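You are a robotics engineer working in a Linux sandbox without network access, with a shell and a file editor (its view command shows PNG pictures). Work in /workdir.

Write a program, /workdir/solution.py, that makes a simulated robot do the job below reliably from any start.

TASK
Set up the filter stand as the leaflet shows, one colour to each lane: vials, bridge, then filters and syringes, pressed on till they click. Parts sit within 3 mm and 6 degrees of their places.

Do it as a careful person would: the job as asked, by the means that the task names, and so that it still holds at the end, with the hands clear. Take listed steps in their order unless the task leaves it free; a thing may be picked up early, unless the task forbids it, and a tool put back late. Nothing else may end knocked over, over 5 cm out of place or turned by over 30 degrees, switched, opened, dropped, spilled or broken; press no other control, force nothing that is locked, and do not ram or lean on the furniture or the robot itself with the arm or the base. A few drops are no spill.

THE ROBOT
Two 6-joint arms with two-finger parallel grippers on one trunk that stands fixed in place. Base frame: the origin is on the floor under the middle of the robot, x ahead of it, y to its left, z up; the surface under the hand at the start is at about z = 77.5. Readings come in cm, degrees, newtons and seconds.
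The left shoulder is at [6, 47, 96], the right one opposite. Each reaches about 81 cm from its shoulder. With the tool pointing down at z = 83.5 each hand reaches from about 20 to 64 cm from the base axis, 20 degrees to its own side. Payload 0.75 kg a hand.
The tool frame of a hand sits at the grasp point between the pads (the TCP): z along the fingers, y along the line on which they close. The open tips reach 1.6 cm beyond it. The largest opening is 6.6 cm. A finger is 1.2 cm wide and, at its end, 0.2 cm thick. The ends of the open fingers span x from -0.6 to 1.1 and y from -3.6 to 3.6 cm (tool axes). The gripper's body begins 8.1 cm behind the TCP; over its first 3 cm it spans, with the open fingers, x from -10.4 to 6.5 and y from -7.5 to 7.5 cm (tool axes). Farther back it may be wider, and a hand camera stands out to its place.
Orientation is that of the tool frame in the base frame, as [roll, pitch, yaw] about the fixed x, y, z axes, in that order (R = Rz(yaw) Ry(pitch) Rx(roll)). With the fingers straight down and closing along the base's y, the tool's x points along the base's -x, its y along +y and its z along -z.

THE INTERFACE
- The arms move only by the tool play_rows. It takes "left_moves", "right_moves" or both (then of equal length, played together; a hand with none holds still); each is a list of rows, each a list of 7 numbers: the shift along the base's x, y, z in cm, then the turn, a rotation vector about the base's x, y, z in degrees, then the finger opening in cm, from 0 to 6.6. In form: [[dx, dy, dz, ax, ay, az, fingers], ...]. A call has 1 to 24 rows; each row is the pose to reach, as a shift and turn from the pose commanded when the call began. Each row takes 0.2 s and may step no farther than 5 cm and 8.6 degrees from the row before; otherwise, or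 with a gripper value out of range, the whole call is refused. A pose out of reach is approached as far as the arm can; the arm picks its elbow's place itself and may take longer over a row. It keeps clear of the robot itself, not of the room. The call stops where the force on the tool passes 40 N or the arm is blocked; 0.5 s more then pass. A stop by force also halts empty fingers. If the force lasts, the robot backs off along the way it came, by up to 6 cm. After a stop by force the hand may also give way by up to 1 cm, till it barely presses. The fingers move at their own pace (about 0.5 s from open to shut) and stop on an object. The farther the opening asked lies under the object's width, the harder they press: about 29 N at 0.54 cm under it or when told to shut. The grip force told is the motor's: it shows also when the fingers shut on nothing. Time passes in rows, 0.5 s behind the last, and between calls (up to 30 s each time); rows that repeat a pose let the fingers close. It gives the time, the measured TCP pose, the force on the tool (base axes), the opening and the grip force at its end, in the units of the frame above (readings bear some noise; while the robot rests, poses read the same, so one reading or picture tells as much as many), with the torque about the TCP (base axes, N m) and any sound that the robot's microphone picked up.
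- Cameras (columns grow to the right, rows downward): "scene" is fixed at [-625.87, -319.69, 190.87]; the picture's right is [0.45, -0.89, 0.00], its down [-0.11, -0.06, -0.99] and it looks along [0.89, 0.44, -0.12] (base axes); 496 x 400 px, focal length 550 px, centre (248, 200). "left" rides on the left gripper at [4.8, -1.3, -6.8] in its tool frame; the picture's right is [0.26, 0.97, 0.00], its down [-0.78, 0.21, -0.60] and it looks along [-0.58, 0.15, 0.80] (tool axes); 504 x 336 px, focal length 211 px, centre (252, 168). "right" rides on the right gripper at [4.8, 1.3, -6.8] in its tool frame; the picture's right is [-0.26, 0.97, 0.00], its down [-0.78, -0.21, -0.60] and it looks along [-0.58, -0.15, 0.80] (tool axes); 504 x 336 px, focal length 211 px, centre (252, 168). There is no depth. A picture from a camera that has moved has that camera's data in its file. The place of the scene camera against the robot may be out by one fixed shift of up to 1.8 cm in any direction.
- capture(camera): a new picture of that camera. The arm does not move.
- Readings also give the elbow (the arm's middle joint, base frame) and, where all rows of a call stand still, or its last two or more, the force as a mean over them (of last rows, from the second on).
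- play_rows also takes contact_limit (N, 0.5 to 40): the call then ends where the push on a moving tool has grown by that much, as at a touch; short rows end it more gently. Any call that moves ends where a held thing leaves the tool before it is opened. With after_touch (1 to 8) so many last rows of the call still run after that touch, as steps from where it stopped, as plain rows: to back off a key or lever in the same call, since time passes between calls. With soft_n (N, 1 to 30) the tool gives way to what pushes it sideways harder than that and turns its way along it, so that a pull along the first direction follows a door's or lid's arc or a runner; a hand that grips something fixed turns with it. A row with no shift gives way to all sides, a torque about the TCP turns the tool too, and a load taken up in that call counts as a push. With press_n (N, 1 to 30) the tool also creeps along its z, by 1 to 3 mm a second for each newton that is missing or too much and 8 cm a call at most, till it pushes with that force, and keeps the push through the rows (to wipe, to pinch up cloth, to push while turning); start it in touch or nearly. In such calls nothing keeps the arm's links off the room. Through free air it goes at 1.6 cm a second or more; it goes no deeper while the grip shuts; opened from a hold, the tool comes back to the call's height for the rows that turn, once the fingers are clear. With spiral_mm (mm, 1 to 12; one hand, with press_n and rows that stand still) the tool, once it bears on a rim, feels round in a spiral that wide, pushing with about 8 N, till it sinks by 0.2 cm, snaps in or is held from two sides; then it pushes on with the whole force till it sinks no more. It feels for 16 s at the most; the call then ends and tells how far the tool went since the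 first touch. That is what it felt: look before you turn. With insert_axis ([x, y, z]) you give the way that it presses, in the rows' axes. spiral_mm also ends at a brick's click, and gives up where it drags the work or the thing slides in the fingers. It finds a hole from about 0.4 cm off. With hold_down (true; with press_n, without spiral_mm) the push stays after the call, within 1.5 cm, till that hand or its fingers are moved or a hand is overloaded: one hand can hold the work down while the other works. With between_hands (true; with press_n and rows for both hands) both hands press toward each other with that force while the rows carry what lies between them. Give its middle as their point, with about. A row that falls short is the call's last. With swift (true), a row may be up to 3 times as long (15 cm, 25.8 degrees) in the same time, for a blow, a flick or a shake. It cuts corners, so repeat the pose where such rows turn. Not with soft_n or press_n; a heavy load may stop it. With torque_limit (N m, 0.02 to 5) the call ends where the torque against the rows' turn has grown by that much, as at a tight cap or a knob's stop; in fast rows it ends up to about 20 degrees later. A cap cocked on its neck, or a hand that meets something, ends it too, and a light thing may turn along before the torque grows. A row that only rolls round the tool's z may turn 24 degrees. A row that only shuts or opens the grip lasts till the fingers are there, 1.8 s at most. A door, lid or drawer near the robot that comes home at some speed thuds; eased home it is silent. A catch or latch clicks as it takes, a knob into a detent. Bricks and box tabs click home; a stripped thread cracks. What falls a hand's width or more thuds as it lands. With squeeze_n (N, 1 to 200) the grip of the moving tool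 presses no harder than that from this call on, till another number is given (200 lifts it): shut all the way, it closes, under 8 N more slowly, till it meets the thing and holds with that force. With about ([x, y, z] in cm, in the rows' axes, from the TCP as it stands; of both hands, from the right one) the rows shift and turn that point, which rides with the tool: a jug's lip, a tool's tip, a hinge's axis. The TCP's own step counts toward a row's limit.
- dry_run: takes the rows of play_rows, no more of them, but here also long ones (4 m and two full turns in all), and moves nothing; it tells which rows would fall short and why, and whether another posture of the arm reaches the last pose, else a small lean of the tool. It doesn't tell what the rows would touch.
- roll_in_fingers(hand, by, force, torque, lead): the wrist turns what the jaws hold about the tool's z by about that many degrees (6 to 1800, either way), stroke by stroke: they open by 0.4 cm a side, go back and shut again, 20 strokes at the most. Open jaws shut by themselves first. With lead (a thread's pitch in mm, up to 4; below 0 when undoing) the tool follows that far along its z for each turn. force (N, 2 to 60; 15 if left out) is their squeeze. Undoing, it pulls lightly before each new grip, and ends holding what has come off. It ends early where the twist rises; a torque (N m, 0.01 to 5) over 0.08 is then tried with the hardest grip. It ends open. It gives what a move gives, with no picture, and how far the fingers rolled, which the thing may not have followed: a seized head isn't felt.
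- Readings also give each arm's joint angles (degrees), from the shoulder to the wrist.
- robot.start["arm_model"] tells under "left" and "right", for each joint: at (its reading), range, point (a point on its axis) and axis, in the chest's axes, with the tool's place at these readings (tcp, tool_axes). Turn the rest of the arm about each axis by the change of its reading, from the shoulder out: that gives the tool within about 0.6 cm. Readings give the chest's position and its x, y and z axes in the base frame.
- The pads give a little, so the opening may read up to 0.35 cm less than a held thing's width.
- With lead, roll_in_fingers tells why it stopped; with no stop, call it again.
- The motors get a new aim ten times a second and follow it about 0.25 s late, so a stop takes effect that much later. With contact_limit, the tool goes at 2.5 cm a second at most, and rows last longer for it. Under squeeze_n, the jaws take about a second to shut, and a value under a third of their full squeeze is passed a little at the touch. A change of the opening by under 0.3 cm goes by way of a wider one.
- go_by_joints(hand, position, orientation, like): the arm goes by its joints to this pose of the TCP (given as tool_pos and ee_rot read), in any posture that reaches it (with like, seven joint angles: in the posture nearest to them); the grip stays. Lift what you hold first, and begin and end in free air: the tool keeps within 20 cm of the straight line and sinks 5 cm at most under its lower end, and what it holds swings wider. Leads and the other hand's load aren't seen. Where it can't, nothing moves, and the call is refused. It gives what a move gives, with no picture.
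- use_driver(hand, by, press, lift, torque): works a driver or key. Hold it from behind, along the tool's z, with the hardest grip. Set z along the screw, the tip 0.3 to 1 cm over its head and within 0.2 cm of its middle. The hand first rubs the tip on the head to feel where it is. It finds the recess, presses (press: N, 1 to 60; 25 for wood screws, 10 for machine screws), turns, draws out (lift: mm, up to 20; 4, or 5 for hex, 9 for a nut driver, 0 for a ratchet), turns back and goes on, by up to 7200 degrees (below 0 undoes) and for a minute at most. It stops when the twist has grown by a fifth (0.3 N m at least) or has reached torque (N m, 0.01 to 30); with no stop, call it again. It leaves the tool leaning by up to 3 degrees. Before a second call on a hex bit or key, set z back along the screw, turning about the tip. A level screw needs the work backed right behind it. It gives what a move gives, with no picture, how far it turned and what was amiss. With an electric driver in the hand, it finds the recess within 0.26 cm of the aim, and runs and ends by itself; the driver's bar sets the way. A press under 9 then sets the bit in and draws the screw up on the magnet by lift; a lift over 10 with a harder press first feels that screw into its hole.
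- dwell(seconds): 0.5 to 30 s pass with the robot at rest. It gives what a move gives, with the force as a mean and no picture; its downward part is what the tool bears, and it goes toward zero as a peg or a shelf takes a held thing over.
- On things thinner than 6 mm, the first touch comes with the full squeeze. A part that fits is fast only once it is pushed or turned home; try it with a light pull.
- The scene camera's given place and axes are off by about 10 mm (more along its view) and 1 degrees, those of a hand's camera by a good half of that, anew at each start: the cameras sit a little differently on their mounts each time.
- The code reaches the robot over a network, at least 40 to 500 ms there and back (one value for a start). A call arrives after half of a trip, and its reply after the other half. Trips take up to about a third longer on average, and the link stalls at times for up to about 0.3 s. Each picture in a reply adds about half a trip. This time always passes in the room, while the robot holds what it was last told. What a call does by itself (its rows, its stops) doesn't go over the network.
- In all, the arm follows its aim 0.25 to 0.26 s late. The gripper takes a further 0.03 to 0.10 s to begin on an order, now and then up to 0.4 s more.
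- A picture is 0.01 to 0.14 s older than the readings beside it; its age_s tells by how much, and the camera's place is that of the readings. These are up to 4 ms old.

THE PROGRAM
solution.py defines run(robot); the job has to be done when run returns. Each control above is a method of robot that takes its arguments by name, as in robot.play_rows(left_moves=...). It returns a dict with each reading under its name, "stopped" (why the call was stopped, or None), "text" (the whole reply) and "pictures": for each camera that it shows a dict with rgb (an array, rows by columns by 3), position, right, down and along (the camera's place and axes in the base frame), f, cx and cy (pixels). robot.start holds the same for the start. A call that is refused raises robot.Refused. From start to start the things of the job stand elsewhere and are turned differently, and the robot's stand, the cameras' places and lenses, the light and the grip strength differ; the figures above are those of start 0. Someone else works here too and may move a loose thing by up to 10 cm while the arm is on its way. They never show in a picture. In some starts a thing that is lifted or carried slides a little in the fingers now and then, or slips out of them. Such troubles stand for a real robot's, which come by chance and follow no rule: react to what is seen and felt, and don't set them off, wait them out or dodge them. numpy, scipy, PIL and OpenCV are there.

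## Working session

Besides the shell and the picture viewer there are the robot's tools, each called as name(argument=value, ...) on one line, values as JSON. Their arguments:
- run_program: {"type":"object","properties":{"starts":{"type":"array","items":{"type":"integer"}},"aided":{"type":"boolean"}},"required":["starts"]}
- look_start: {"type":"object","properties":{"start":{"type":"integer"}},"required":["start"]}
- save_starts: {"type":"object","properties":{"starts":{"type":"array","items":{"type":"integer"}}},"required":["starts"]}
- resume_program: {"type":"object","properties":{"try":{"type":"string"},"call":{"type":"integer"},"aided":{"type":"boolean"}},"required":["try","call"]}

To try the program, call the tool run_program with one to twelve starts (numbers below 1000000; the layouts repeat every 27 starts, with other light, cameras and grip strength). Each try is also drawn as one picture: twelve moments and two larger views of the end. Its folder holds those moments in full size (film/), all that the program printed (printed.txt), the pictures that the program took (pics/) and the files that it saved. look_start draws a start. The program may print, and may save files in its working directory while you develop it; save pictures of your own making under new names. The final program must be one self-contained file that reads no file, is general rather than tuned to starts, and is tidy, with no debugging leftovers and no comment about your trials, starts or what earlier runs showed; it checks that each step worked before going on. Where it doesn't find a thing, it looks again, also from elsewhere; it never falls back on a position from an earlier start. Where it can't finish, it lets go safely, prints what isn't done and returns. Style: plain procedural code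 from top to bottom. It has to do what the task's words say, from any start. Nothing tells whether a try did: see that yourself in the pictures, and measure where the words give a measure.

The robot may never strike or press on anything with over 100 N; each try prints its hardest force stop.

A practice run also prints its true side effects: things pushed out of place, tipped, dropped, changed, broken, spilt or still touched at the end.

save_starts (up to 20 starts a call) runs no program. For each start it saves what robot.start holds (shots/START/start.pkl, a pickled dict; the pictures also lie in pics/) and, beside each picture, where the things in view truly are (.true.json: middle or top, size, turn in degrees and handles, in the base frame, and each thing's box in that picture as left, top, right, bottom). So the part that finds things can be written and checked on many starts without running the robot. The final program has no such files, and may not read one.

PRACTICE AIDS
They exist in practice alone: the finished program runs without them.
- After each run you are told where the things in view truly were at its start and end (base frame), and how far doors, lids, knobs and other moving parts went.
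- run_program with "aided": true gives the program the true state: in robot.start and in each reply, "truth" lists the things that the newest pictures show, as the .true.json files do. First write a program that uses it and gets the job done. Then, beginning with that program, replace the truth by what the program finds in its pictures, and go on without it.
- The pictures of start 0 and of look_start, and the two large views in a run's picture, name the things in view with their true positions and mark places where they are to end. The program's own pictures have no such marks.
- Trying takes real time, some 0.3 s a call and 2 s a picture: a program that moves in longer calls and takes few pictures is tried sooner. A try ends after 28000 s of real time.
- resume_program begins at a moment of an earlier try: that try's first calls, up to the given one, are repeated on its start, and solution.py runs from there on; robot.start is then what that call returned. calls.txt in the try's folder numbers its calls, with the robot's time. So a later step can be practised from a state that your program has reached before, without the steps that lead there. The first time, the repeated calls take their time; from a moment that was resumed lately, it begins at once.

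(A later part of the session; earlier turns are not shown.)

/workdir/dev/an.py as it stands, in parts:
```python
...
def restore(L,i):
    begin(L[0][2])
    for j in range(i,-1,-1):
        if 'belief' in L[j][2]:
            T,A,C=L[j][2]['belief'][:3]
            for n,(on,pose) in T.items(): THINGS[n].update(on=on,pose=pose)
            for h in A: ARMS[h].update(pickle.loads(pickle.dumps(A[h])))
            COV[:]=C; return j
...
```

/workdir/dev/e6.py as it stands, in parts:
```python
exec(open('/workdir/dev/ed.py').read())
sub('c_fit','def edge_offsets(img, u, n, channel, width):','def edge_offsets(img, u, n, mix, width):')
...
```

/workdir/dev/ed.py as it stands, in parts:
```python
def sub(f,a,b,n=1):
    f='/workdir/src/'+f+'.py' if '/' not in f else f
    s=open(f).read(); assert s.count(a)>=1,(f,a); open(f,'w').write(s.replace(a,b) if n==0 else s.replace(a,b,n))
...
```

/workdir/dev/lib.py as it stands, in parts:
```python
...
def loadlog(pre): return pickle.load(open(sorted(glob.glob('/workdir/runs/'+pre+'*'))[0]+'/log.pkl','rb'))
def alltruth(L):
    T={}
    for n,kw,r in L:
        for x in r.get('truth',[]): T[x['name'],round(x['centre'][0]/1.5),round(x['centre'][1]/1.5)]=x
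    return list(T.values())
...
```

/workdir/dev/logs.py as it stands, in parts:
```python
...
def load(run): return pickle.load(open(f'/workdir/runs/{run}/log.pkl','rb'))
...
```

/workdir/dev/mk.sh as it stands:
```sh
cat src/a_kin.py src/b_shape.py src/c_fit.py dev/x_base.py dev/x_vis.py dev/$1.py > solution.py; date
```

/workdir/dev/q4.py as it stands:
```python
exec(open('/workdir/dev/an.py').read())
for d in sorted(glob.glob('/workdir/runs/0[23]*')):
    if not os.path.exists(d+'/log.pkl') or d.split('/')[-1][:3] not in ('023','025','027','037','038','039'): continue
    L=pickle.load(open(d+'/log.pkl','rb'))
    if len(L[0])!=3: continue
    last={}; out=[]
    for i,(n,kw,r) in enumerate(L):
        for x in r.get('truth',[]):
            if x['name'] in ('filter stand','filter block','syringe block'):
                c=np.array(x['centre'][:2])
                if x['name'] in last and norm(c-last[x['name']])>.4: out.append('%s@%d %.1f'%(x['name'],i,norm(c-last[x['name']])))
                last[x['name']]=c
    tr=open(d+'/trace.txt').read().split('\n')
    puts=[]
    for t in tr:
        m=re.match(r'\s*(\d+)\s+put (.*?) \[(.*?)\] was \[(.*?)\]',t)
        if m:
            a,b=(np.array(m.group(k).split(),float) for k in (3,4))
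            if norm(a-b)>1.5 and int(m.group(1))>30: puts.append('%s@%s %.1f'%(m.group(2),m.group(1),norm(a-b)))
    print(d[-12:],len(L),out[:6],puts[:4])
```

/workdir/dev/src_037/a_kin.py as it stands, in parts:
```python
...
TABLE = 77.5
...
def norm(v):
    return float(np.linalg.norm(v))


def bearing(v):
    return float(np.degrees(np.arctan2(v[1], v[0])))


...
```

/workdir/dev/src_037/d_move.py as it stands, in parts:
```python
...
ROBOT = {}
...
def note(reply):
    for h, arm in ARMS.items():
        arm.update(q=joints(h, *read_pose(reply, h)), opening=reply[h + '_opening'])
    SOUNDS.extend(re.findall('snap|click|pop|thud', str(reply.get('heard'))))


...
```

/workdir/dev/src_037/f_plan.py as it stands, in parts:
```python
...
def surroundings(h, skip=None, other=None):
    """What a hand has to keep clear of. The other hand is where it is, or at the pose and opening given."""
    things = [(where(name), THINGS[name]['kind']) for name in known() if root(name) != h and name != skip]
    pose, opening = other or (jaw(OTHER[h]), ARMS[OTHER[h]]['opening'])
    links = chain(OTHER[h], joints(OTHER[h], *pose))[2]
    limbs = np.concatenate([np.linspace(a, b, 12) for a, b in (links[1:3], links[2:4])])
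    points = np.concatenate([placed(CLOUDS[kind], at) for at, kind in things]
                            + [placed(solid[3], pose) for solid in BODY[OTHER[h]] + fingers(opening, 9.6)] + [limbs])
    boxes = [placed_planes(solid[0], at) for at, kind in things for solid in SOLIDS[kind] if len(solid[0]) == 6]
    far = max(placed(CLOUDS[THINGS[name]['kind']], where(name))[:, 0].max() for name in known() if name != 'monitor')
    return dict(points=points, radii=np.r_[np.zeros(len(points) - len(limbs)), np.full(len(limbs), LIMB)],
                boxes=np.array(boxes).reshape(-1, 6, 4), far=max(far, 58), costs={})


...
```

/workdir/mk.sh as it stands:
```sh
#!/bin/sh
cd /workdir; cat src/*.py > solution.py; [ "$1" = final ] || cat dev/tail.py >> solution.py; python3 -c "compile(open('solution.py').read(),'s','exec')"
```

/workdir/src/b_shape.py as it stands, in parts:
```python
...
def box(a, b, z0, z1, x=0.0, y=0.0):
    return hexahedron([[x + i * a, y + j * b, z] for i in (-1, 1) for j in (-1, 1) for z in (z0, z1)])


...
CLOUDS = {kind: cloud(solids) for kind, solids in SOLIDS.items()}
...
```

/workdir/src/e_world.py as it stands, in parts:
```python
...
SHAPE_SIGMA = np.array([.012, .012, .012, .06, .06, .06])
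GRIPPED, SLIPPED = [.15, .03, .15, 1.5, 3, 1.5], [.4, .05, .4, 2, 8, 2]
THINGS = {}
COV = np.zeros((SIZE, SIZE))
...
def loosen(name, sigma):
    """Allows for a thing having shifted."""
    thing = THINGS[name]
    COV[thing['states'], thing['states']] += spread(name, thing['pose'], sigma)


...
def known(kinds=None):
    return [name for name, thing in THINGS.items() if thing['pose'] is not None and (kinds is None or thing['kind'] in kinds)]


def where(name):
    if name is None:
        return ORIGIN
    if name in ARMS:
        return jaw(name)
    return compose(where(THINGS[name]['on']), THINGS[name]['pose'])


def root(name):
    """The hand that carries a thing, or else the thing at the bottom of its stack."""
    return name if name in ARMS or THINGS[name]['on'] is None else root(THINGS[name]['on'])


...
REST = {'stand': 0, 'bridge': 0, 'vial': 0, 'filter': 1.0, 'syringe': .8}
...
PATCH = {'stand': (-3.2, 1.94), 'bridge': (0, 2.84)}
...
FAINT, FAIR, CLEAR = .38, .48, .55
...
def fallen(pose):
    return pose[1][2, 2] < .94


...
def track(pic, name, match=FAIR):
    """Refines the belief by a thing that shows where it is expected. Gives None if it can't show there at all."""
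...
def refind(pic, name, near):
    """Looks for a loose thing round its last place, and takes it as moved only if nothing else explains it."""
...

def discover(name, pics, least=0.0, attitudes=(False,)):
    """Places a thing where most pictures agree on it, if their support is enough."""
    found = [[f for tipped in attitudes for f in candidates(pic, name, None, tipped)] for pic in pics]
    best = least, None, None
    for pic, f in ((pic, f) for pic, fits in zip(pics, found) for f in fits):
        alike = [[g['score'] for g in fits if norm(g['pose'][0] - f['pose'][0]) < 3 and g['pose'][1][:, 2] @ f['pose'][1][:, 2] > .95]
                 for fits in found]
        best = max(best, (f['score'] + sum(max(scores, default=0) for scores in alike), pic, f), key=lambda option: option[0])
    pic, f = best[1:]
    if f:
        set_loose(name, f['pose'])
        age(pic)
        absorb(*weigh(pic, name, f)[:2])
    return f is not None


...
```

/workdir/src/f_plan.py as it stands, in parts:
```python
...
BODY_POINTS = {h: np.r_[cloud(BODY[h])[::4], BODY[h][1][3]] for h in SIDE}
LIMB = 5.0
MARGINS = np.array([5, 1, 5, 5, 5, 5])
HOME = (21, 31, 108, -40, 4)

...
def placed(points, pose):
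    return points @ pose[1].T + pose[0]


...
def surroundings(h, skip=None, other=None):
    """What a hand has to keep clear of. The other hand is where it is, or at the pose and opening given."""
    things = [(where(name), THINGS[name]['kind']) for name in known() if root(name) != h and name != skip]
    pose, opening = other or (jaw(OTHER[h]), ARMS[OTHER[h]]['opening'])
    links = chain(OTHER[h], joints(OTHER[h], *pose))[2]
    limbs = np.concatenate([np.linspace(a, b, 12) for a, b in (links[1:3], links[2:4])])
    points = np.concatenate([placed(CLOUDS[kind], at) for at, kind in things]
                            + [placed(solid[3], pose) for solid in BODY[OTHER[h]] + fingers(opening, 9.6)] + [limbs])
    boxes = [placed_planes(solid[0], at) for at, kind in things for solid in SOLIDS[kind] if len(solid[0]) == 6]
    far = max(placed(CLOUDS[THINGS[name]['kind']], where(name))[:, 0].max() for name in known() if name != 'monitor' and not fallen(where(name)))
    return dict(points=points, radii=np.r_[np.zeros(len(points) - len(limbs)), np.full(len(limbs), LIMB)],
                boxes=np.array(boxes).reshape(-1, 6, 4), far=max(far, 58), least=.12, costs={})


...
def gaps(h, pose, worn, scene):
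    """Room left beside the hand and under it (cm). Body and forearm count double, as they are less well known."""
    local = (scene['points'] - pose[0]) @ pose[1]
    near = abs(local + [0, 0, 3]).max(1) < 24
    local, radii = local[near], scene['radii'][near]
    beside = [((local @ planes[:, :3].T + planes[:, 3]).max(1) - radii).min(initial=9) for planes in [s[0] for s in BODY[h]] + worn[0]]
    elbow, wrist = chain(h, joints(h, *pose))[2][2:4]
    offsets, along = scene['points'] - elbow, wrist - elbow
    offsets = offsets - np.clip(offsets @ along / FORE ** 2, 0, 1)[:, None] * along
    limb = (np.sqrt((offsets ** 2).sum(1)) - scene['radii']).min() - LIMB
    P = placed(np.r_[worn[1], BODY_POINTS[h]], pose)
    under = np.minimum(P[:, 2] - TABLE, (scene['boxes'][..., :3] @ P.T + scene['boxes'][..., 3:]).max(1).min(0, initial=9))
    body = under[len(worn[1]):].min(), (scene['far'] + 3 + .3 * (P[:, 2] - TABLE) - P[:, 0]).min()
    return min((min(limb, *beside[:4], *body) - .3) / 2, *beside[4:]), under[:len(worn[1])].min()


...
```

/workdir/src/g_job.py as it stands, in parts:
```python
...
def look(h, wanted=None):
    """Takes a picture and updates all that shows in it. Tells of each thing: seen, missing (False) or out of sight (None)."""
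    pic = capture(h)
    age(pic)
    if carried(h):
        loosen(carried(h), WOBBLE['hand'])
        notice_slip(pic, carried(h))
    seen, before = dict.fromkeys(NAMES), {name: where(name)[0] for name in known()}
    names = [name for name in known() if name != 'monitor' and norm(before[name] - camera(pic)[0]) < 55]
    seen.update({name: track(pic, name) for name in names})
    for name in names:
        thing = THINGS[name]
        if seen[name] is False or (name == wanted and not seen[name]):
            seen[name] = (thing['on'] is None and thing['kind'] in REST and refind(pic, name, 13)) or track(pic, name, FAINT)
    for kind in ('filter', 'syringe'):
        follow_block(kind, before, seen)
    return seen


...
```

```bash
cd /workdir && sed -i "s#tr=open(d+'/trace.txt').read().split('\\\\n')#tr=open(d+'/trace.txt').read().split('\\\\n') if os.path.exists(d+'/trace.txt') else []#" dev/q4.py && python3 dev/q4.py | cut -c1-220
```

```text
/023_start27 33 [] []
/023_start29 33 [] []
/023_start31 33 [] []
/023_start34 33 [] []
/023_start35 33 [] []
/023_start38 33 [] []
/023_start40 33 [] []
/023_start45 33 [] []
/023_start49 33 [] []
/023_start51 33 [] []
/025_start55 125 [] []
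/025_start56 96 [] []
/025_start58 93 [] []
/025_start60 58 [] []
/025_start73 83 [] []
027_start109 1449 [] []
027_start112 980 [] []
027_start114 694 [] []
027_start115 595 [] []
027_start116 1313 [] []
027_start118 2406 ['syringe block@409 4.4'] []
027_start119 1069 [] []
027_start121 611 [] []
027_start122 550 [] []
027_start127 401 [] []
027_start131 394 [] []
027_start134 941 ['syringe block@530 2.9'] []
037_start135 441 [] []
037_start137 169 [] []
037_start138 406 [] []
037_start140 411 [] []
037_start144 405 [] []
037_start150 460 [] []
037_start151 404 [] []
037_start152 457 [] []
037_start153 395 [] []
037_start155 430 [] []
037_start156 461 [] []
037_start157 412 [] []
038_start162 165 [] []
038_start163 164 [] []
038_start165 168 [] []
038_start166 223 [] []
038_start168 161 [] []
038_start170 169 [] []
038_start173 178 ['filter stand@48 7.6'] []
038_start175 182 [] []
039_start189 885 [] []
039_start190 446 [] []
039_start192 506 [] []
039_start194 335 [] []
039_start195 793 [] []
039_start196 210 [] []
039_start197 606 [] []
```

```bash
cd /workdir && grep -h " put " runs/037*/trace.txt runs/027*/trace.txt | head; cat > dev/q5.py <<'E'
exec(open('/workdir/dev/an.py').read())
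for d in sorted(glob.glob('/workdir/runs/0[234]*')):
    if not os.path.exists(d+'/log.pkl') or d.split('/')[-1][:3] not in sys.argv[1:]: continue
    L=pickle.load(open(d+'/log.pkl','rb'))
    last={}; out=[]
    for i,(n,kw,r) in enumerate(L):
        if 'belief' in r:
            for name,(on,pose) in r['belief'][0].items():
                if on is None and pose is not None:
                    if name in last and norm(pose[0]-last[name])>1.5: out.append('%s@%d %.1f'%(name,i,norm(pose[0]-last[name])))
                    last[name]=pose[0]
                else: last.pop(name,None)
    print(d[-12:],len(L),out[:8])
E
python3 dev/q5.py 027 037 038 039 | cut -c1-200
```

```text
027_start109 1449 []
027_start112 980 []
027_start114 694 []
027_start115 595 []
027_start116 1313 []
027_start118 2406 ['red syringe@416 4.3', 'yellow syringe@416 4.4', 'green syringe@422 4.6']
027_start119 1069 []
027_start121 611 []
027_start122 550 []
027_start127 401 []
027_start131 394 []
027_start134 941 []
037_start135 441 []
037_start137 169 []
037_start138 406 []
037_start140 411 []
037_start144 405 []
037_start150 460 []
037_start151 404 ['bridge@150 6.9']
037_start152 457 []
037_start153 395 []
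037_start155 430 []
037_start156 461 []
037_start157 412 []
038_start162 165 []
038_start163 164 []
038_start165 168 []
038_start166 223 []
038_start168 161 []
038_start170 169 []
038_start173 178 ['stand@91 7.7']
038_start175 182 ['red vial@143 2.2']
039_start189 885 []
039_start190 446 ['bridge@198 6.2']
039_start192 506 []
039_start194 335 []
039_start195 793 []
039_start196 210 []
039_start197 606 []
```

```bash
cd /workdir && cp -r src dev/src_039 && cat dev/ed.py && cat dev/r1.py | head -40 && cat dev/r2.py | head -30
```

```text
def sub(f,a,b,n=1):
    f='/workdir/src/'+f+'.py' if '/' not in f else f
    s=open(f).read(); assert s.count(a)>=1,(f,a); open(f,'w').write(s.replace(a,b) if n==0 else s.replace(a,b,n))
def cut(f,a,b,new):
    f='/workdir/src/'+f+'.py' if '/' not in f else f
    s=open(f).read(); i=s.index(a); j=s.index(b,i) if b else len(s); open(f,'w').write(s[:i]+new+s[j:])
# replay: track every thing in every logged look, from the belief just after that look
exec(open('/workdir/dev/an.py').read())
import collections
rows=[]; tag=sys.argv[1]; L=loadlog(tag); cnt=collections.Counter()
for i in range(30,min(len(L),560)):
    if L[i][0]!='capture' or 'belief' not in L[i][2]: continue
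    restore(L,i); h=L[i][1]['camera']; pic=picture(h,L[i][2]['pictures'][h]); ARMS[h]['q']=pic['q']
    for name in known():
        if name=='monitor' or norm(where(name)[0]-camera(pic)[0])>40: continue
        rel,H=relation(pic,name); cov=H@COV@H.T+np.diag(SHAPE_SIGMA**2)+np.diag([.03,.03,.03,.3,.3,0])**2; ea=viewer(pic,name); n=len(ea(rel)[0])
        if n<24: continue
        f=fit(pic,ea,rel,cov,4)
        if f: rows.append((tag[-3:],i,name,THINGS[name]['on'] in ARMS,n,norm(where(name)[0]-camera(pic)[0]),f['match'],f['share'],f['count'],convincing(f)))
pickle.dump(rows,open('/tmp/r1_%s.pkl'%tag,'wb'))
import pickle,glob,numpy as np,collections
np.set_printoptions(precision=2,suppress=True,linewidth=200)
R=[r for f in glob.glob('/tmp/r1_*.pkl') for r in pickle.load(open(f,'rb'))]
for k in ('stand','vial','bridge','filter','syringe','block'):
  for held in (True,False):
   for big in (True,False):
    S=[r for r in R if r[2].split()[-1]==k and r[3]==held and (r[4]>=50)==big]
    if not S: continue
    print(k,'held' if held else '','big' if big else 'small',len(S),'fail',sum(not r[9] for r in S),'match p1,5,50',np.percentile([r[6] for r in S],[1,5,50]),'share',np.percentile([r[7] for r in S],[1,5,50]),dict(collections.Counter(r[0] for r in S if not r[9])))
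print([(r[0],r[1],''.join(w[0] for w in r[2].split())+'*'*r[3],round(float(r[6]),2)) for r in R if not r[9] and r[4]>=50 and r[5]<25][::3][:60])
```

```bash
cd /workdir && cat > /tmp/e.py <<'E'
exec(open('/workdir/dev/ed.py').read())
sub('f_plan',"LIMB = 5.0\n","LIMB = 5.0\nPLINTH = box(21.5, 45, TABLE - 10, TABLE + 5)\n")
sub('f_plan',"""    far = max(placed(CLOUDS[THINGS[name]['kind']], where(name))[:, 0].max() for name in known() if name != 'monitor' and not fallen(where(name)))
""","""    far = max(placed(CLOUDS[THINGS[name]['kind']], where(name))[:, 0].max() for name in known() if name != 'monitor')
""")
sub('f_plan',"boxes=np.array(boxes).reshape(-1, 6, 4), far","boxes=np.array(boxes + [PLINTH[0]]), far")
sub('f_plan',".max(1).min(0, initial=9))",".max(1).min(0))")
sub('e_world','''def discover(name''','''def retrack(pic, name):
    """Tracks the stand or its bridge anew, allowing for the stand having been nudged."""
    before = COV.copy()
    loosen('stand', NUDGED)
    if track(pic, name, CLEAR):
        return True
    COV[:] = before
    return False


def discover(name''')
sub('e_world',"GRIPPED, SLIPPED = [.15, .03, .15, 1.5, 3, 1.5], [.4, .05, .4, 2, 8, 2]","GRIPPED, SLIPPED, NUDGED = [.15, .03, .15, 1.5, 3, 1.5], [.4, .05, .4, 2, 8, 2], [.5, .5, 0, 0, 0, 3]")
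sub('g_job',"""            seen[name] = (thing['on'] is None and thing['kind'] in REST and refind(pic, name, 13)) or track(pic, name, FAINT)
""","""            seen[name] = ((thing['on'] is None and thing['kind'] in REST and refind(pic, name, 13))
                          or (name in PATCH and root(name) == 'stand' and not seen['stand'] and retrack(pic, name))
                          or track(pic, name, FAINT))
""")
E
python3 /tmp/e.py; cat > dev/q6.py <<'E'
exec(open('/workdir/dev/an.py').read())
L=loadlog('039_start189')
class R:
    def capture(s,camera): return L[s.i][2]
ROBOT['it']=R()
restore(L,311)
st=[x for x in alltruth(L[300:330]) if x['name']=='filter stand'][-1]; print(st['centre'],st['turn'] if 'turn' in st else st)
for i in range(312,345):
    if L[i][0]!='capture': note(L[i][2]); continue
    ROBOT['it'].i=i; s=look(L[i][1]['camera'],'stand'); print(i,{k:v for k,v in s.items() if v is not None},where('stand')[0],bearing(where('stand')[1][:,0]))
E
python3 dev/q6.py
```

```text
[59.2, 16.1, 82.5] {'name': 'filter stand', 'centre': [59.2, 16.1, 82.5], 'size': [26.0, 10.0, 10.1], 'yaw': 7.0, 'tilt': 0, 'foot_top_z': [77.5, 87.6]}
313 {'stand': True, 'bridge': True} [58.91 16.31 77.51] 7.507135823749369
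315 {'stand': True, 'bridge': True, 'green vial': True, 'blue vial': False} [58.9  16.32 77.51] 7.518955962124327
317 {'stand': True, 'bridge': True, 'green syringe': True} [58.92 16.33 77.51] 7.552650092789904
319 {'red filter': True} [58.92 16.33 77.51] 7.555214002561106
321 {'stand': True, 'bridge': True, 'red vial': True, 'yellow vial': True, 'red filter': True, 'green syringe': True} [58.94 16.32 77.51] 7.5126459290650764
323 {'stand': True, 'bridge': True, 'yellow filter': True, 'green filter': False, 'blue filter': True, 'filter block': True} [58.93 16.35 77.51] 7.531988070743413
325 {'stand': True, 'bridge': True, 'red vial': True, 'yellow vial': True, 'green vial': True, 'blue vial': True, 'red filter': True, 'yellow filter': True, 'green filter': False, 'blue filter': True, 'yellow syringe': True, 'green syringe': True, 'blue syringe': True, 'filter block': True, 'syringe block': True} [58.95 16.34 77.51] 7.4678770406443595
328 {'bridge': True} [58.94 16.33 77.51] 7.476034491910259
```

```bash
cd /workdir && ./mk.sh
```

```text
(no output)
```

run_program(starts=[217,220,222,223,224,226,227,228,229,230,235,239], aided=true)

```text
start 217: the program ran to its end; ended at 1190 s after 688 calls; force stops 0; side effects: fs syringe yellow on the floor; picture: runs/041_start217/film.png
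truly, at the start (base frame, cm): filter stand middle [52.9, -1.4, 82.5], turned -89.0 degrees; port bridge middle [40.9, -3.4, 79.3], turned 91.0 degrees; collecting vial middle [65.3, -8.8, 80.3], turned 138.0 degrees; collecting vial middle [37.9, 39.5, 80.3], turned 170.0 degrees; collecting vial middle [63.8, 10.1, 80.3], turned -159.0 degrees; collecting vial middle [34.5, 2.4, 80.3], turned 142.0 degrees; disc filter middle [42.2, -28.1, 79.9], turned -109.0 degrees; sample syringe middle [53.7, -37.3, 84.4], turned -117.0 degrees; disc filter middle [38.9, -37.9, 79.9], turned -109.0 degrees; sample syringe middle [56.1, -32.6, 84.4], turned -117.0 degrees; disc filter middle [43.8, -23.2, 79.9], turned -109.0 degrees; sample syringe middle [60.8, -23.4, 84.4], turned -117.0 degrees; disc filter middle [40.5, -33.0, 79.9], turned -109.0 degrees; sample syringe middle [58.5, -28.0, 84.4], turned -117.0 degrees; filter block middle [41.4, -30.6, 78.5], turned -109.0 degrees; syringe block middle [57.3, -30.3, 79.9], turned -117.0 degrees
truly, at the end (base frame, cm): filter stand middle [52.9, -1.4, 82.5], turned -89.0 degrees; port bridge middle [52.9, -1.4, 86.4], turned -89.0 degrees; collecting vial middle [52.8, 6.1, 81.0], turned 150.0 degrees; collecting vial middle [52.9, 1.1, 81.0], turned 7.0 degrees; collecting vial middle [53.0, -3.9, 81.0], turned -115.0 degrees; collecting vial middle [53.1, -8.9, 81.0], turned 178.0 degrees; disc filter middle [52.7, 6.1, 88.9], turned -1.0 degrees; sample syringe middle [52.7, 6.1, 95.7], turned -57.0 degrees; disc filter middle [52.8, 1.1, 88.9], turned 23.0 degrees; sample syringe middle [21.4, -27.7, 1.1], turned -63.0 degrees; disc filter middle [53.0, -3.9, 88.9], turned 8.0 degrees; sample syringe middle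 [53.0, -3.9, 95.7], turned -121.0 degrees; disc filter middle [53.1, -8.9, 88.9], turned -17.0 degrees; sample syringe middle [53.1, -8.9, 95.7], turned -113.0 degrees; filter block middle [41.4, -30.6, 78.5], turned -109.0 degrees; vial tray middle [49.0, 27.0, 78.1], turned -90.0 degrees
Not fitted: yellow syringe
calls 689 cpu 135 heard ['snap', 'snap', 'snap', 'snap', 'snap', 'snap', 'snap', 'thud', 'thud']

start 220: the program ran to its end; ended at 686 s after 431 calls; force stops 0; side effects: none; picture: runs/041_start220/film.png
truly, at the start (base frame, cm): filter stand middle [51.0, 7.9, 82.5], turned 101.0 degrees; port bridge middle [37.7, -0.4, 79.3], turned 92.0 degrees; collecting vial middle [66.5, 20.9, 80.3], turned -91.0 degrees; disc filter middle [45.5, -23.6, 79.9], turned -79.0 degrees; sample syringe middle [64.2, -36.2, 84.4], turned -72.0 degrees; disc filter middle [47.4, -33.8, 79.9], turned -79.0 degrees; sample syringe middle [62.6, -31.2, 84.4], turned -72.0 degrees; disc filter middle [44.5, -18.5, 79.9], turned -79.0 degrees; sample syringe middle [59.4, -21.4, 84.4], turned -72.0 degrees; disc filter middle [46.5, -28.7, 79.9], turned -79.0 degrees; sample syringe middle [61.0, -26.3, 84.4], turned -72.0 degrees; filter block middle [46.0, -26.1, 78.5], turned -79.0 degrees; syringe block middle [61.8, -28.8, 79.9], turned -72.0 degrees; vial tray middle [54.0, 32.0, 78.1], turned -90.0 degrees
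truly, at the end (base frame, cm): filter stand middle [51.0, 7.9, 82.5], turned 101.0 degrees; port bridge middle [51.0, 7.9, 86.4], turned 101.0 degrees; collecting vial middle [52.4, 0.5, 81.0], turned 54.0 degrees; collecting vial middle [51.5, 5.4, 81.0], turned -112.0 degrees; disc filter middle [52.4, 0.5, 88.9], turned 11.0 degrees; sample syringe middle [52.4, 0.5, 95.7], turned 50.0 degrees; disc filter middle [51.5, 5.4, 88.9], turned 35.0 degrees; sample syringe middle [51.5, 5.4, 95.7], turned 41.0 degrees; sample syringe middle [50.5, 10.3, 95.7], turned 18.0 degrees; sample syringe middle [49.6, 15.3, 95.7], turned -31.0 degrees; filter block middle [46.0, -26.1, 78.5], turned -79.0 degrees; vial tray middle [54.0, 32.0, 78.1], turned -90.0 degrees
The filter stand is set up.
calls 432 cpu 52 heard ['snap', 'snap', 'snap', 'snap', 'snap', 'snap', 'snap', 'snap']

start 222: the program ran to its end; ended at 756 s after 447 calls; force stops 0; side effects: none; picture: runs/041_start222/film.png
truly, at the start (base frame, cm): filter stand middle [58.2, 19.0, 82.5], turned -111.0 degrees; port bridge middle [43.0, 16.8, 79.3], turned -94.0 degrees; collecting vial middle [33.0, 16.4, 80.3], turned -30.0 degrees; collecting vial middle [30.5, 46.9, 80.3], turned 57.0 degrees; collecting vial middle [41.8, 45.9, 80.3], turned 58.0 degrees; disc filter middle [36.2, -7.2, 79.9], turned -71.0 degrees; disc filter middle [39.6, -17.0, 79.9], turned -71.0 degrees; disc filter middle [34.6, -2.3, 79.9], turned -71.0 degrees; disc filter middle [37.9, -12.1, 79.9], turned -71.0 degrees; monitor middle [54.4, -46.6, 95.5], turned -102.0 degrees; filter block middle [37.1, -9.6, 78.5], turned -71.0 degrees; syringe block middle [56.3, -12.6, 79.9], turned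 -62.0 degrees
truly, at the end (base frame, cm): filter stand middle [58.2, 19.0, 82.5], turned -111.0 degrees; port bridge middle [58.1, 19.1, 86.4], turned -111.0 degrees; collecting vial middle [59.1, 21.4, 81.0], turned -98.0 degrees; collecting vial middle [57.3, 16.7, 81.0], turned -131.0 degrees; collecting vial middle [55.5, 12.0, 81.0], turned -130.0 degrees; disc filter middle [60.9, 26.0, 88.9], turned 21.0 degrees; sample syringe middle [60.9, 26.0, 95.7], turned -90.0 degrees; disc filter middle [59.0, 21.4, 88.9], turned -107.0 degrees; sample syringe middle [59.0, 21.4, 95.7], turned -73.0 degrees; disc filter middle [57.2, 16.7, 88.9], turned -75.0 degrees; sample syringe middle [57.2, 16.7, 95.7], turned -49.0 degrees; disc filter middle [55.4, 12.1, 88.9], turned -117.0 degrees; sample syringe middle [55.4, 12.1, 95.7], turned 5.0 degrees; monitor middle [54.4, -46.6, 95.5], turned -102.0 degrees; filter block middle [37.1, -9.6, 78.5], turned -71.0 degrees
The filter stand is set up.
calls 448 cpu 52 heard ['snap', 'snap', 'snap', 'snap', 'snap', 'snap, pop', 'snap', 'snap', 'snap']

start 223: the program ran to its end; ended at 746 s after 466 calls; force stops 0; side effects: none; picture: runs/041_start223/film.png
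truly, at the start (base frame, cm): filter stand middle [55.0, 3.0, 82.5], turned 128.0 degrees; port bridge middle [39.7, -0.5, 79.3], turned -90.0 degrees; collecting vial middle [57.9, 30.6, 80.7], turned -50.0 degrees; collecting vial middle [32.6, 13.0, 80.3], turned -165.0 degrees; collecting vial middle [31.7, 21.6, 80.3], turned -139.0 degrees; collecting vial middle [40.1, 32.7, 80.3], turned 46.0 degrees; disc filter middle [39.3, -27.7, 79.9], turned -72.0 degrees; sample syringe middle [71.7, -35.6, 84.4], turned -64.0 degrees; disc filter middle [42.5, -37.6, 79.9], turned -72.0 degrees; sample syringe middle [69.4, -30.9, 84.4], turned -64.0 degrees; disc filter middle [37.7, -22.8, 79.9], turned -72.0 degrees; sample syringe middle [65.0, -21.5, 84.4], turned -64.0 degrees; disc filter middle [40.9, -32.7, 79.9], turned -72.0 degrees; sample syringe middle [67.2, -26.2, 84.4], turned -64.0 degrees; filter block middle [40.1, -30.2, 78.5], turned -72.0 degrees; vial tray middle [54.3, 27.6, 78.1], turned -109.0 degrees
truly, at the end (base frame, cm): filter stand middle [55.0, 3.0, 82.5], turned 128.0 degrees; port bridge middle [54.9, 2.9, 86.4], turned 128.0 degrees; collecting vial middle [59.6, -3.0, 81.0], turned -6.0 degrees; collecting vial middle [56.4, 1.0, 81.0], turned -41.0 degrees; collecting vial middle [53.5, 5.0, 81.0], turned -6.0 degrees; collecting vial middle [50.4, 8.9, 81.0], turned 133.0 degrees; disc filter middle [59.5, -3.0, 88.9], turned -172.0 degrees; sample syringe middle [59.5, -3.0, 95.7], turned 22.0 degrees; disc filter middle [56.5, 1.0, 88.9], turned 76.0 degrees; sample syringe middle [56.5, 1.0, 95.7], turned 20.0 degrees; disc filter middle [53.4, 4.9, 88.9], turned -172.0 degrees; sample syringe middle [53.4, 4.9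, 95.7], turned 4.0 degrees; disc filter middle [50.4, 8.9, 88.9], turned 91.0 degrees; sample syringe middle [50.4, 8.9, 95.7], turned -28.0 degrees; filter block middle [40.0, -30.2, 78.5], turned -72.0 degrees
The filter stand is set up.
calls 467 cpu 55 heard ['snap', 'snap', 'snap', 'snap', 'snap', 'snap', 'snap', 'snap']

start 224: the program ran to its end; ended at 857 s after 426 calls; force stops 0; side effects: none; picture: runs/041_start224/film.png
truly, at the start (base frame, cm): filter stand middle [50.7, -8.7, 82.5], turned -94.0 degrees; port bridge middle [28.9, -12.5, 79.3], turned 108.0 degrees; collecting vial middle [34.1, 11.0, 80.3], turned -168.0 degrees; collecting vial middle [27.1, 6.0, 80.3], turned 54.0 degrees; collecting vial middle [44.7, 13.3, 80.7], turned 164.0 degrees; collecting vial middle [59.7, 10.2, 80.3], turned 177.0 degrees; disc filter middle [42.4, -38.5, 79.9], turned -101.0 degrees; sample syringe middle [61.3, -47.6, 84.4], turned -74.0 degrees; disc filter middle [40.4, -48.7, 79.9], turned -101.0 degrees; sample syringe middle [59.8, -42.6, 84.4], turned -74.0 degrees; disc filter middle [43.5, -33.4, 79.9], turned -101.0 degrees; sample syringe middle [56.9, -32.6, 84.4], turned -74.0 degrees; disc filter middle [41.4, -43.6, 79.9], turned -101.0 degrees; sample syringe middle [58.4, -37.6, 84.4], turned -74.0 degrees; filter block middle [41.9, -41.1, 78.5], turned -101.0 degrees; vial tray middle [44.0, 17.0, 78.1], turned -90.0 degrees
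truly, at the end (base frame, cm): filter stand middle [50.7, -8.7, 82.5], turned -94.0 degrees; port bridge middle [50.7, -8.8, 86.4], turned -95.0 degrees; collecting vial middle [51.3, -1.3, 81.0], turned 173.0 degrees; collecting vial middle [50.9, -6.3, 81.0], turned 35.0 degrees; collecting vial middle [50.5, -11.2, 81.0], turned 138.0 degrees; collecting vial middle [50.1, -16.3, 81.0], turned 34.0 degrees; disc filter middle [51.3, -1.3, 88.9], turned 176.0 degrees; sample syringe middle [51.3, -1.3, 95.7], turned 10.0 degrees; disc filter middle [50.9, -6.3, 88.9], turned 15.0 degrees; sample syringe middle [50.9, -6.3, 95.7], turned -21.0 degrees; disc filter middle [50.5, -11.3, 88.9], turned 7.0 degrees; sample syringe middle [50.5, -11.3, 95.7], turned 27.0 degrees; disc filter middle [50.1, -16.3, 88.9], turned -17.0 degrees; sample syringe middle [50.1, -16.3, 95.7], turned 67.0 degrees; filter block middle [41.9, -41.1, 78.5], turned -101.0 degrees; vial tray middle [44.0, 17.0, 78.1], turned -90.0 degrees
The filter stand is set up.
calls 427 cpu 59 heard ['snap', 'snap', 'snap', 'snap', 'snap', 'snap', 'snap', 'snap']

start 226: the program ran to its end; ended at 799 s after 427 calls; force stops 0; side effects: none; picture: runs/041_start226/film.png
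truly, at the start (base frame, cm): filter stand middle [45.9, 26.4, 82.5], turned -93.0 degrees; port bridge middle [32.2, 15.9, 79.3], turned 92.0 degrees; collecting vial middle [29.0, 54.8, 80.3], turned 176.0 degrees; collecting vial middle [58.3, 29.8, 80.3], turned -114.0 degrees; collecting vial middle [55.6, 44.9, 80.3], turned 108.0 degrees; disc filter middle [41.8, -3.1, 79.9], turned -102.0 degrees; sample syringe middle [55.6, -16.1, 84.4], turned -79.0 degrees; disc filter middle [39.7, -13.3, 79.9], turned -102.0 degrees; sample syringe middle [54.6, -11.0, 84.4], turned -79.0 degrees; disc filter middle [42.9, 2.0, 79.9], turned -102.0 degrees; sample syringe middle [52.7, -0.8, 84.4], turned -79.0 degrees; disc filter middle [40.8, -8.2, 79.9], turned -102.0 degrees; sample syringe middle [53.7, -5.9, 84.4], turned -79.0 degrees; filter block middle [41.3, -5.7, 78.5], turned -102.0 degrees; syringe block middle [54.1, -8.4, 79.9], turned -79.0 degrees; monitor middle [49.4, -41.6, 95.5], turned -102.0 degrees
truly, at the end (base frame, cm): filter stand middle [45.9, 26.4, 82.5], turned -93.0 degrees; port bridge middle [45.9, 26.4, 86.4], turned -93.0 degrees; collecting vial middle [46.0, 28.9, 81.0], turned 38.0 degrees; collecting vial middle [45.8, 23.9, 81.0], turned 44.0 degrees; collecting vial middle [45.6, 18.9, 81.0], turned 89.0 degrees; disc filter middle [46.2, 33.9, 88.9], turned -78.0 degrees; sample syringe middle [46.2, 33.9, 95.7], turned -160.0 degrees; disc filter middle [46.0, 28.9, 88.9], turned -158.0 degrees; sample syringe middle [46.0, 28.9, 95.7], turned -168.0 degrees; disc filter middle [45.8, 23.9, 88.9], turned -94.0 degrees; sample syringe middle [45.8, 23.9, 95.7], turned -120.0 degrees; disc filter middle [45.5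, 18.9, 88.9], turned -86.0 degrees; sample syringe middle [45.5, 18.9, 95.7], turned 0.0 degrees; monitor middle [49.4, -41.6, 95.5], turned -102.0 degrees; vial tray middle [44.0, 52.0, 78.1], turned -90.0 degrees; filter block middle [41.2, -5.6, 78.5], turned -102.0 degrees
The filter stand is set up.
calls 428 cpu 47 heard ['snap', 'snap', 'snap', 'snap', 'snap', 'snap', 'snap, pop', 'snap', 'snap', 'pop', 'snap']

start 227: the program ran to its end; ended at 637 s after 415 calls; force stops 0; side effects: none; picture: runs/041_start227/film.png
truly, at the start (base frame, cm): filter stand middle [55.3, -6.9, 82.5], turned -10.0 degrees; port bridge middle [31.9, -11.6, 79.3], turned 71.0 degrees; collecting vial middle [50.8, 7.7, 80.3], turned -132.0 degrees; collecting vial middle [36.3, 18.7, 80.3], turned 20.0 degrees; collecting vial middle [45.2, 10.7, 80.3], turned -150.0 degrees; disc filter middle [46.0, -27.1, 79.9], turned -89.0 degrees; sample syringe middle [60.3, -38.2, 84.4], turned -110.0 degrees; disc filter middle [46.2, -37.5, 79.9], turned -89.0 degrees; sample syringe middle [62.0, -33.3, 84.4], turned -110.0 degrees; disc filter middle [45.9, -21.9, 79.9], turned -89.0 degrees; sample syringe middle [65.5, -23.5, 84.4], turned -110.0 degrees; disc filter middle [46.1, -32.3, 79.9], turned -89.0 degrees; sample syringe middle [63.8, -28.4, 84.4], turned -110.0 degrees; filter block middle [46.0, -29.7, 78.5], turned -89.0 degrees; vial tray middle [49.0, 27.0, 78.1], turned -90.0 degrees; syringe block middle [62.9, -30.8, 79.9], turned -110.0 degrees
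truly, at the end (base frame, cm): filter stand middle [55.3, -6.9, 82.5], turned -10.0 degrees; port bridge middle [55.2, -6.9, 86.4], turned -10.0 degrees; collecting vial middle [47.9, -5.6, 81.0], turned -35.0 degrees; collecting vial middle [52.8, -6.5, 81.0], turned -24.0 degrees; collecting vial middle [57.7, -7.4, 81.0], turned 14.0 degrees; collecting vial middle [62.7, -8.3, 81.0], turned 178.0 degrees; disc filter middle [47.9, -5.6, 88.9], turned 177.0 degrees; sample syringe middle [47.9, -5.6, 95.7], turned -44.0 degrees; disc filter middle [52.8, -6.5, 88.9], turned -7.0 degrees; sample syringe middle [52.8, -6.5, 95.7], turned -68.0 degrees; disc filter middle [57.7, -7.4, 88.9], turned 177.0 degrees; sample syringe middle [57.7, -7.4, 95.7], turned -28.0 degrees; disc filter middle [62.6, -8.3, 88.9], turned -16.0 degrees; sample syringe middle [62.6, -8.3, 95.7], turned 4.0 degrees; filter block middle [46.0, -29.8, 78.5], turned -89.0 degrees; vial tray middle [49.0, 27.0, 78.1], turned -90.0 degrees
The filter stand is set up.
calls 416 cpu 52 heard ['snap', 'snap', 'snap', 'snap', 'snap, pop', 'snap', 'snap', 'snap', 'snap']

start 228: the simulator could not run this start; take another

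start 229: the program ran to its end; ended at 598 s after 372 calls; force stops 0; side effects: none; picture: runs/041_start229/film.png
truly, at the start (base frame, cm): filter stand middle [51.4, 1.8, 82.5], turned 97.0 degrees; port bridge middle [38.2, -12.5, 79.3], turned 79.0 degrees; collecting vial middle [39.7, 12.9, 80.3], turned -41.0 degrees; collecting vial middle [49.6, 31.4, 80.3], turned 148.0 degrees; collecting vial middle [54.8, 18.6, 80.3], turned 82.0 degrees; collecting vial middle [63.2, 33.4, 80.7], turned 64.0 degrees; disc filter middle [49.1, -24.6, 79.9], turned -95.0 degrees; sample syringe middle [61.2, -31.5, 84.4], turned -120.0 degrees; disc filter middle [48.3, -34.9, 79.9], turned -95.0 degrees; sample syringe middle [63.8, -27.0, 84.4], turned -120.0 degrees; disc filter middle [49.6, -19.4, 79.9], turned -95.0 degrees; sample syringe middle [69.0, -18.0, 84.4], turned -120.0 degrees; disc filter middle [48.7, -29.7, 79.9], turned -95.0 degrees; sample syringe middle [66.4, -22.5, 84.4], turned -120.0 degrees; filter block middle [48.9, -27.2, 78.5], turned -95.0 degrees
truly, at the end (base frame, cm): filter stand middle [51.4, 1.8, 82.5], turned 97.0 degrees; port bridge middle [51.4, 1.8, 86.4], turned 97.0 degrees; collecting vial middle [52.3, -5.7, 81.0], turned -17.0 degrees; collecting vial middle [51.8, -0.6, 81.0], turned -115.0 degrees; collecting vial middle [51.1, 4.3, 81.0], turned 61.0 degrees; collecting vial middle [50.5, 9.3, 81.0], turned -3.0 degrees; disc filter middle [52.4, -5.7, 88.9], turned 166.0 degrees; sample syringe middle [52.4, -5.7, 95.7], turned -88.0 degrees; disc filter middle [51.7, -0.7, 88.9], turned 22.0 degrees; sample syringe middle [51.7, -0.7, 95.7], turned -113.0 degrees; disc filter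 middle [51.1, 4.3, 88.9], turned -154.0 degrees; sample syringe middle [51.1, 4.3, 95.7], turned -108.0 degrees; disc filter middle [50.5, 9.2, 88.9], turned 6.0 degrees; sample syringe middle [50.5, 9.2, 95.7], turned -91.0 degrees; filter block middle [48.9, -27.2, 78.5], turned -95.0 degrees
The filter stand is set up.
calls 373 cpu 46 heard ['snap', 'snap', 'snap', 'snap', 'snap', 'snap', 'snap', 'snap']

start 230: the program ran to its end; ended at 676 s after 392 calls; force stops 0; side effects: none; picture: runs/041_start230/film.png
truly, at the start (base frame, cm): filter stand middle [56.0, -0.3, 82.5], turned -82.0 degrees; port bridge middle [34.2, -3.1, 79.3], turned -110.0 degrees; collecting vial middle [40.0, 17.1, 80.3], turned -27.0 degrees; collecting vial middle [39.6, 34.7, 80.3], turned 49.0 degrees; collecting vial middle [46.3, 18.6, 80.3], turned 80.0 degrees; collecting vial middle [53.7, 40.3, 80.3], turned -23.0 degrees; disc filter middle [34.5, -26.7, 79.9], turned -107.0 degrees; sample syringe middle [54.5, -37.3, 84.4], turned -97.0 degrees; disc filter middle [31.5, -36.7, 79.9], turned -107.0 degrees; sample syringe middle [55.1, -32.1, 84.4], turned -97.0 degrees; disc filter middle [35.9, -21.7, 79.9], turned -107.0 degrees; sample syringe middle [56.3, -21.8, 84.4], turned -97.0 degrees; disc filter middle [33.0, -31.7, 79.9], turned -107.0 degrees; sample syringe middle [55.7, -27.0, 84.4], turned -97.0 degrees; filter block middle [33.7, -29.2, 78.5], turned -107.0 degrees; syringe block middle [55.4, -29.6, 79.9], turned -97.0 degrees
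truly, at the end (base frame, cm): filter stand middle [56.0, -0.3, 82.5], turned -82.0 degrees; port bridge middle [55.9, -0.3, 86.4], turned -82.0 degrees; collecting vial middle [54.8, 7.2, 81.0], turned -176.0 degrees; collecting vial middle [55.6, 2.3, 81.0], turned 131.0 degrees; collecting vial middle [56.4, -2.7, 81.0], turned -166.0 degrees; collecting vial middle [57.1, -7.7, 81.0], turned 27.0 degrees; disc filter middle [54.8, 7.1, 88.9], turned -8.0 degrees; sample syringe middle [54.8, 7.1, 95.7], turned -38.0 degrees; disc filter middle [55.6, 2.2, 88.9], turned -151.0 degrees; sample syringe middle [55.6, 2.2, 95.7], turned -46.0 degrees; disc filter middle [56.3, -2.8, 88.9], turned -159.0 degrees; sample syringe middle [56.3, -2.8, 95.7], turned -38.0 degrees; disc filter middle [57.0, -7.7, 88.9], turned -8.0 degrees; sample syringe middle [57.0, -7.7, 95.7], turned -6.0 degrees; filter block middle [33.7, -29.2, 78.5], turned -107.0 degrees; syringe block middle [55.4, -29.6, 79.9], turned -97.0 degrees
The filter stand is set up.
calls 393 cpu 53 heard ['snap', 'snap', 'snap', 'snap', 'snap', 'snap', 'snap', 'snap']

start 235: the program ran to its end; ended at 731 s after 396 calls; force stops 0; side effects: none; picture: runs/041_start235/film.png
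truly, at the start (base frame, cm): filter stand middle [52.4, -5.6, 82.5], turned 97.0 degrees; port bridge middle [40.2, -3.9, 79.3], turned 78.0 degrees; collecting vial middle [65.0, 1.7, 80.3], turned -98.0 degrees; collecting vial middle [35.3, 12.3, 80.3], turned -163.0 degrees; collecting vial middle [37.3, 18.2, 80.3], turned 40.0 degrees; collecting vial middle [61.0, 13.3, 80.3], turned -93.0 degrees; disc filter middle [42.1, -36.2, 79.9], turned -97.0 degrees; sample syringe middle [54.5, -43.7, 84.4], turned -121.0 degrees; disc filter middle [40.8, -46.5, 79.9], turned -97.0 degrees; sample syringe middle [57.2, -39.2, 84.4], turned -121.0 degrees; disc filter middle [42.8, -31.0, 79.9], turned -97.0 degrees; sample syringe middle [62.5, -30.3, 84.4], turned -121.0 degrees; disc filter middle [41.4, -41.4, 79.9], turned -97.0 degrees; sample syringe middle [59.8, -34.8, 84.4], turned -121.0 degrees; filter block middle [41.8, -38.8, 78.5], turned -97.0 degrees; syringe block middle [58.5, -37.0, 79.9], turned -121.0 degrees
truly, at the end (base frame, cm): filter stand middle [52.4, -5.6, 82.5], turned 97.0 degrees; port bridge middle [52.4, -5.6, 86.4], turned 97.0 degrees; collecting vial middle [53.4, -13.0, 81.0], turned -159.0 degrees; collecting vial middle [52.7, -8.1, 81.0], turned 147.0 degrees; collecting vial middle [52.2, -3.1, 81.0], turned -107.0 degrees; collecting vial middle [51.6, 1.9, 81.0], turned -145.0 degrees; disc filter middle [53.3, -13.1, 88.9], turned 4.0 degrees; sample syringe middle [53.3, -13.1, 95.7], turned 29.0 degrees; disc filter middle [52.7, -8.1, 88.9], turned 75.0 degrees; sample syringe middle [52.7, -8.1, 95.7], turned 4.0 degrees; disc filter middle [52.2, -3.1, 88.9], turned -173.0 degrees; sample syringe middle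 [52.2, -3.1, 95.7], turned -28.0 degrees; disc filter middle [51.6, 1.8, 88.9], turned 12.0 degrees; sample syringe middle [51.6, 1.8, 95.7], turned -76.0 degrees; filter block middle [41.8, -38.8, 78.5], turned -98.0 degrees; vial tray middle [49.0, 22.0, 78.1], turned -90.0 degrees
The filter stand is set up.
calls 397 cpu 103 heard ['snap', 'snap', 'snap', 'snap', 'snap', 'snap', 'snap', 'snap']

start 239: the program ran to its end; ended at 692 s after 384 calls; force stops 0; side effects: none; picture: runs/041_start239/film.png
truly, at the start (base frame, cm): filter stand middle [47.8, -1.9, 82.5], turned -93.0 degrees; port bridge middle [31.7, -2.7, 79.3], turned -90.0 degrees; collecting vial middle [56.5, 5.6, 80.3], turned 93.0 degrees; disc filter middle [29.2, -32.5, 79.9], turned -73.0 degrees; sample syringe middle [55.1, -41.2, 84.4], turned -61.0 degrees; disc filter middle [32.2, -42.5, 79.9], turned -73.0 degrees; sample syringe middle [52.6, -36.6, 84.4], turned -61.0 degrees; disc filter middle [27.7, -27.5, 79.9], turned -73.0 degrees; sample syringe middle [47.5, -27.6, 84.4], turned -61.0 degrees; disc filter middle [30.7, -37.5, 79.9], turned -73.0 degrees; sample syringe middle [50.0, -32.1, 84.4], turned -61.0 degrees; vial tray middle [44.0, 22.0, 78.1], turned -90.0 degrees; filter block middle [30.0, -35.0, 78.5], turned -73.0 degrees; syringe block middle [51.3, -34.4, 79.9], turned -61.0 degrees
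truly, at the end (base frame, cm): filter stand middle [47.8, -1.9, 82.5], turned -93.0 degrees; port bridge middle [47.8, -1.9, 86.4], turned -93.0 degrees; collecting vial middle [48.2, 5.6, 81.0], turned 20.0 degrees; collecting vial middle [48.0, 0.6, 81.0], turned 26.0 degrees; collecting vial middle [47.7, -4.4, 81.0], turned -8.0 degrees; collecting vial middle [47.4, -9.4, 81.0], turned -71.0 degrees; sample syringe middle [48.2, 5.6, 95.7], turned 34.0 degrees; sample syringe middle [47.9, 0.6, 95.7], turned 34.0 degrees; disc filter middle [47.7, -4.4, 88.9], turned -170.0 degrees; sample syringe middle [47.7, -4.4, 95.7], turned 34.0 degrees; disc filter middle [47.4, -9.4, 88.9], turned 78.0 degrees; sample syringe middle [47.4, -9.4, 95.7], turned 97.0 degrees; filter block middle [29.9, -35.0, 78.5], turned -74.0 degrees; vial tray middle [44.0, 22.0, 78.1], turned -90.0 degrees; syringe block middle [51.3, -34.4, 79.9], turned -61.0 degrees
The filter stand is set up.
calls 385 cpu 49 heard ['snap', 'snap', 'snap', 'snap', 'snap', 'snap', 'snap', 'snap']
```

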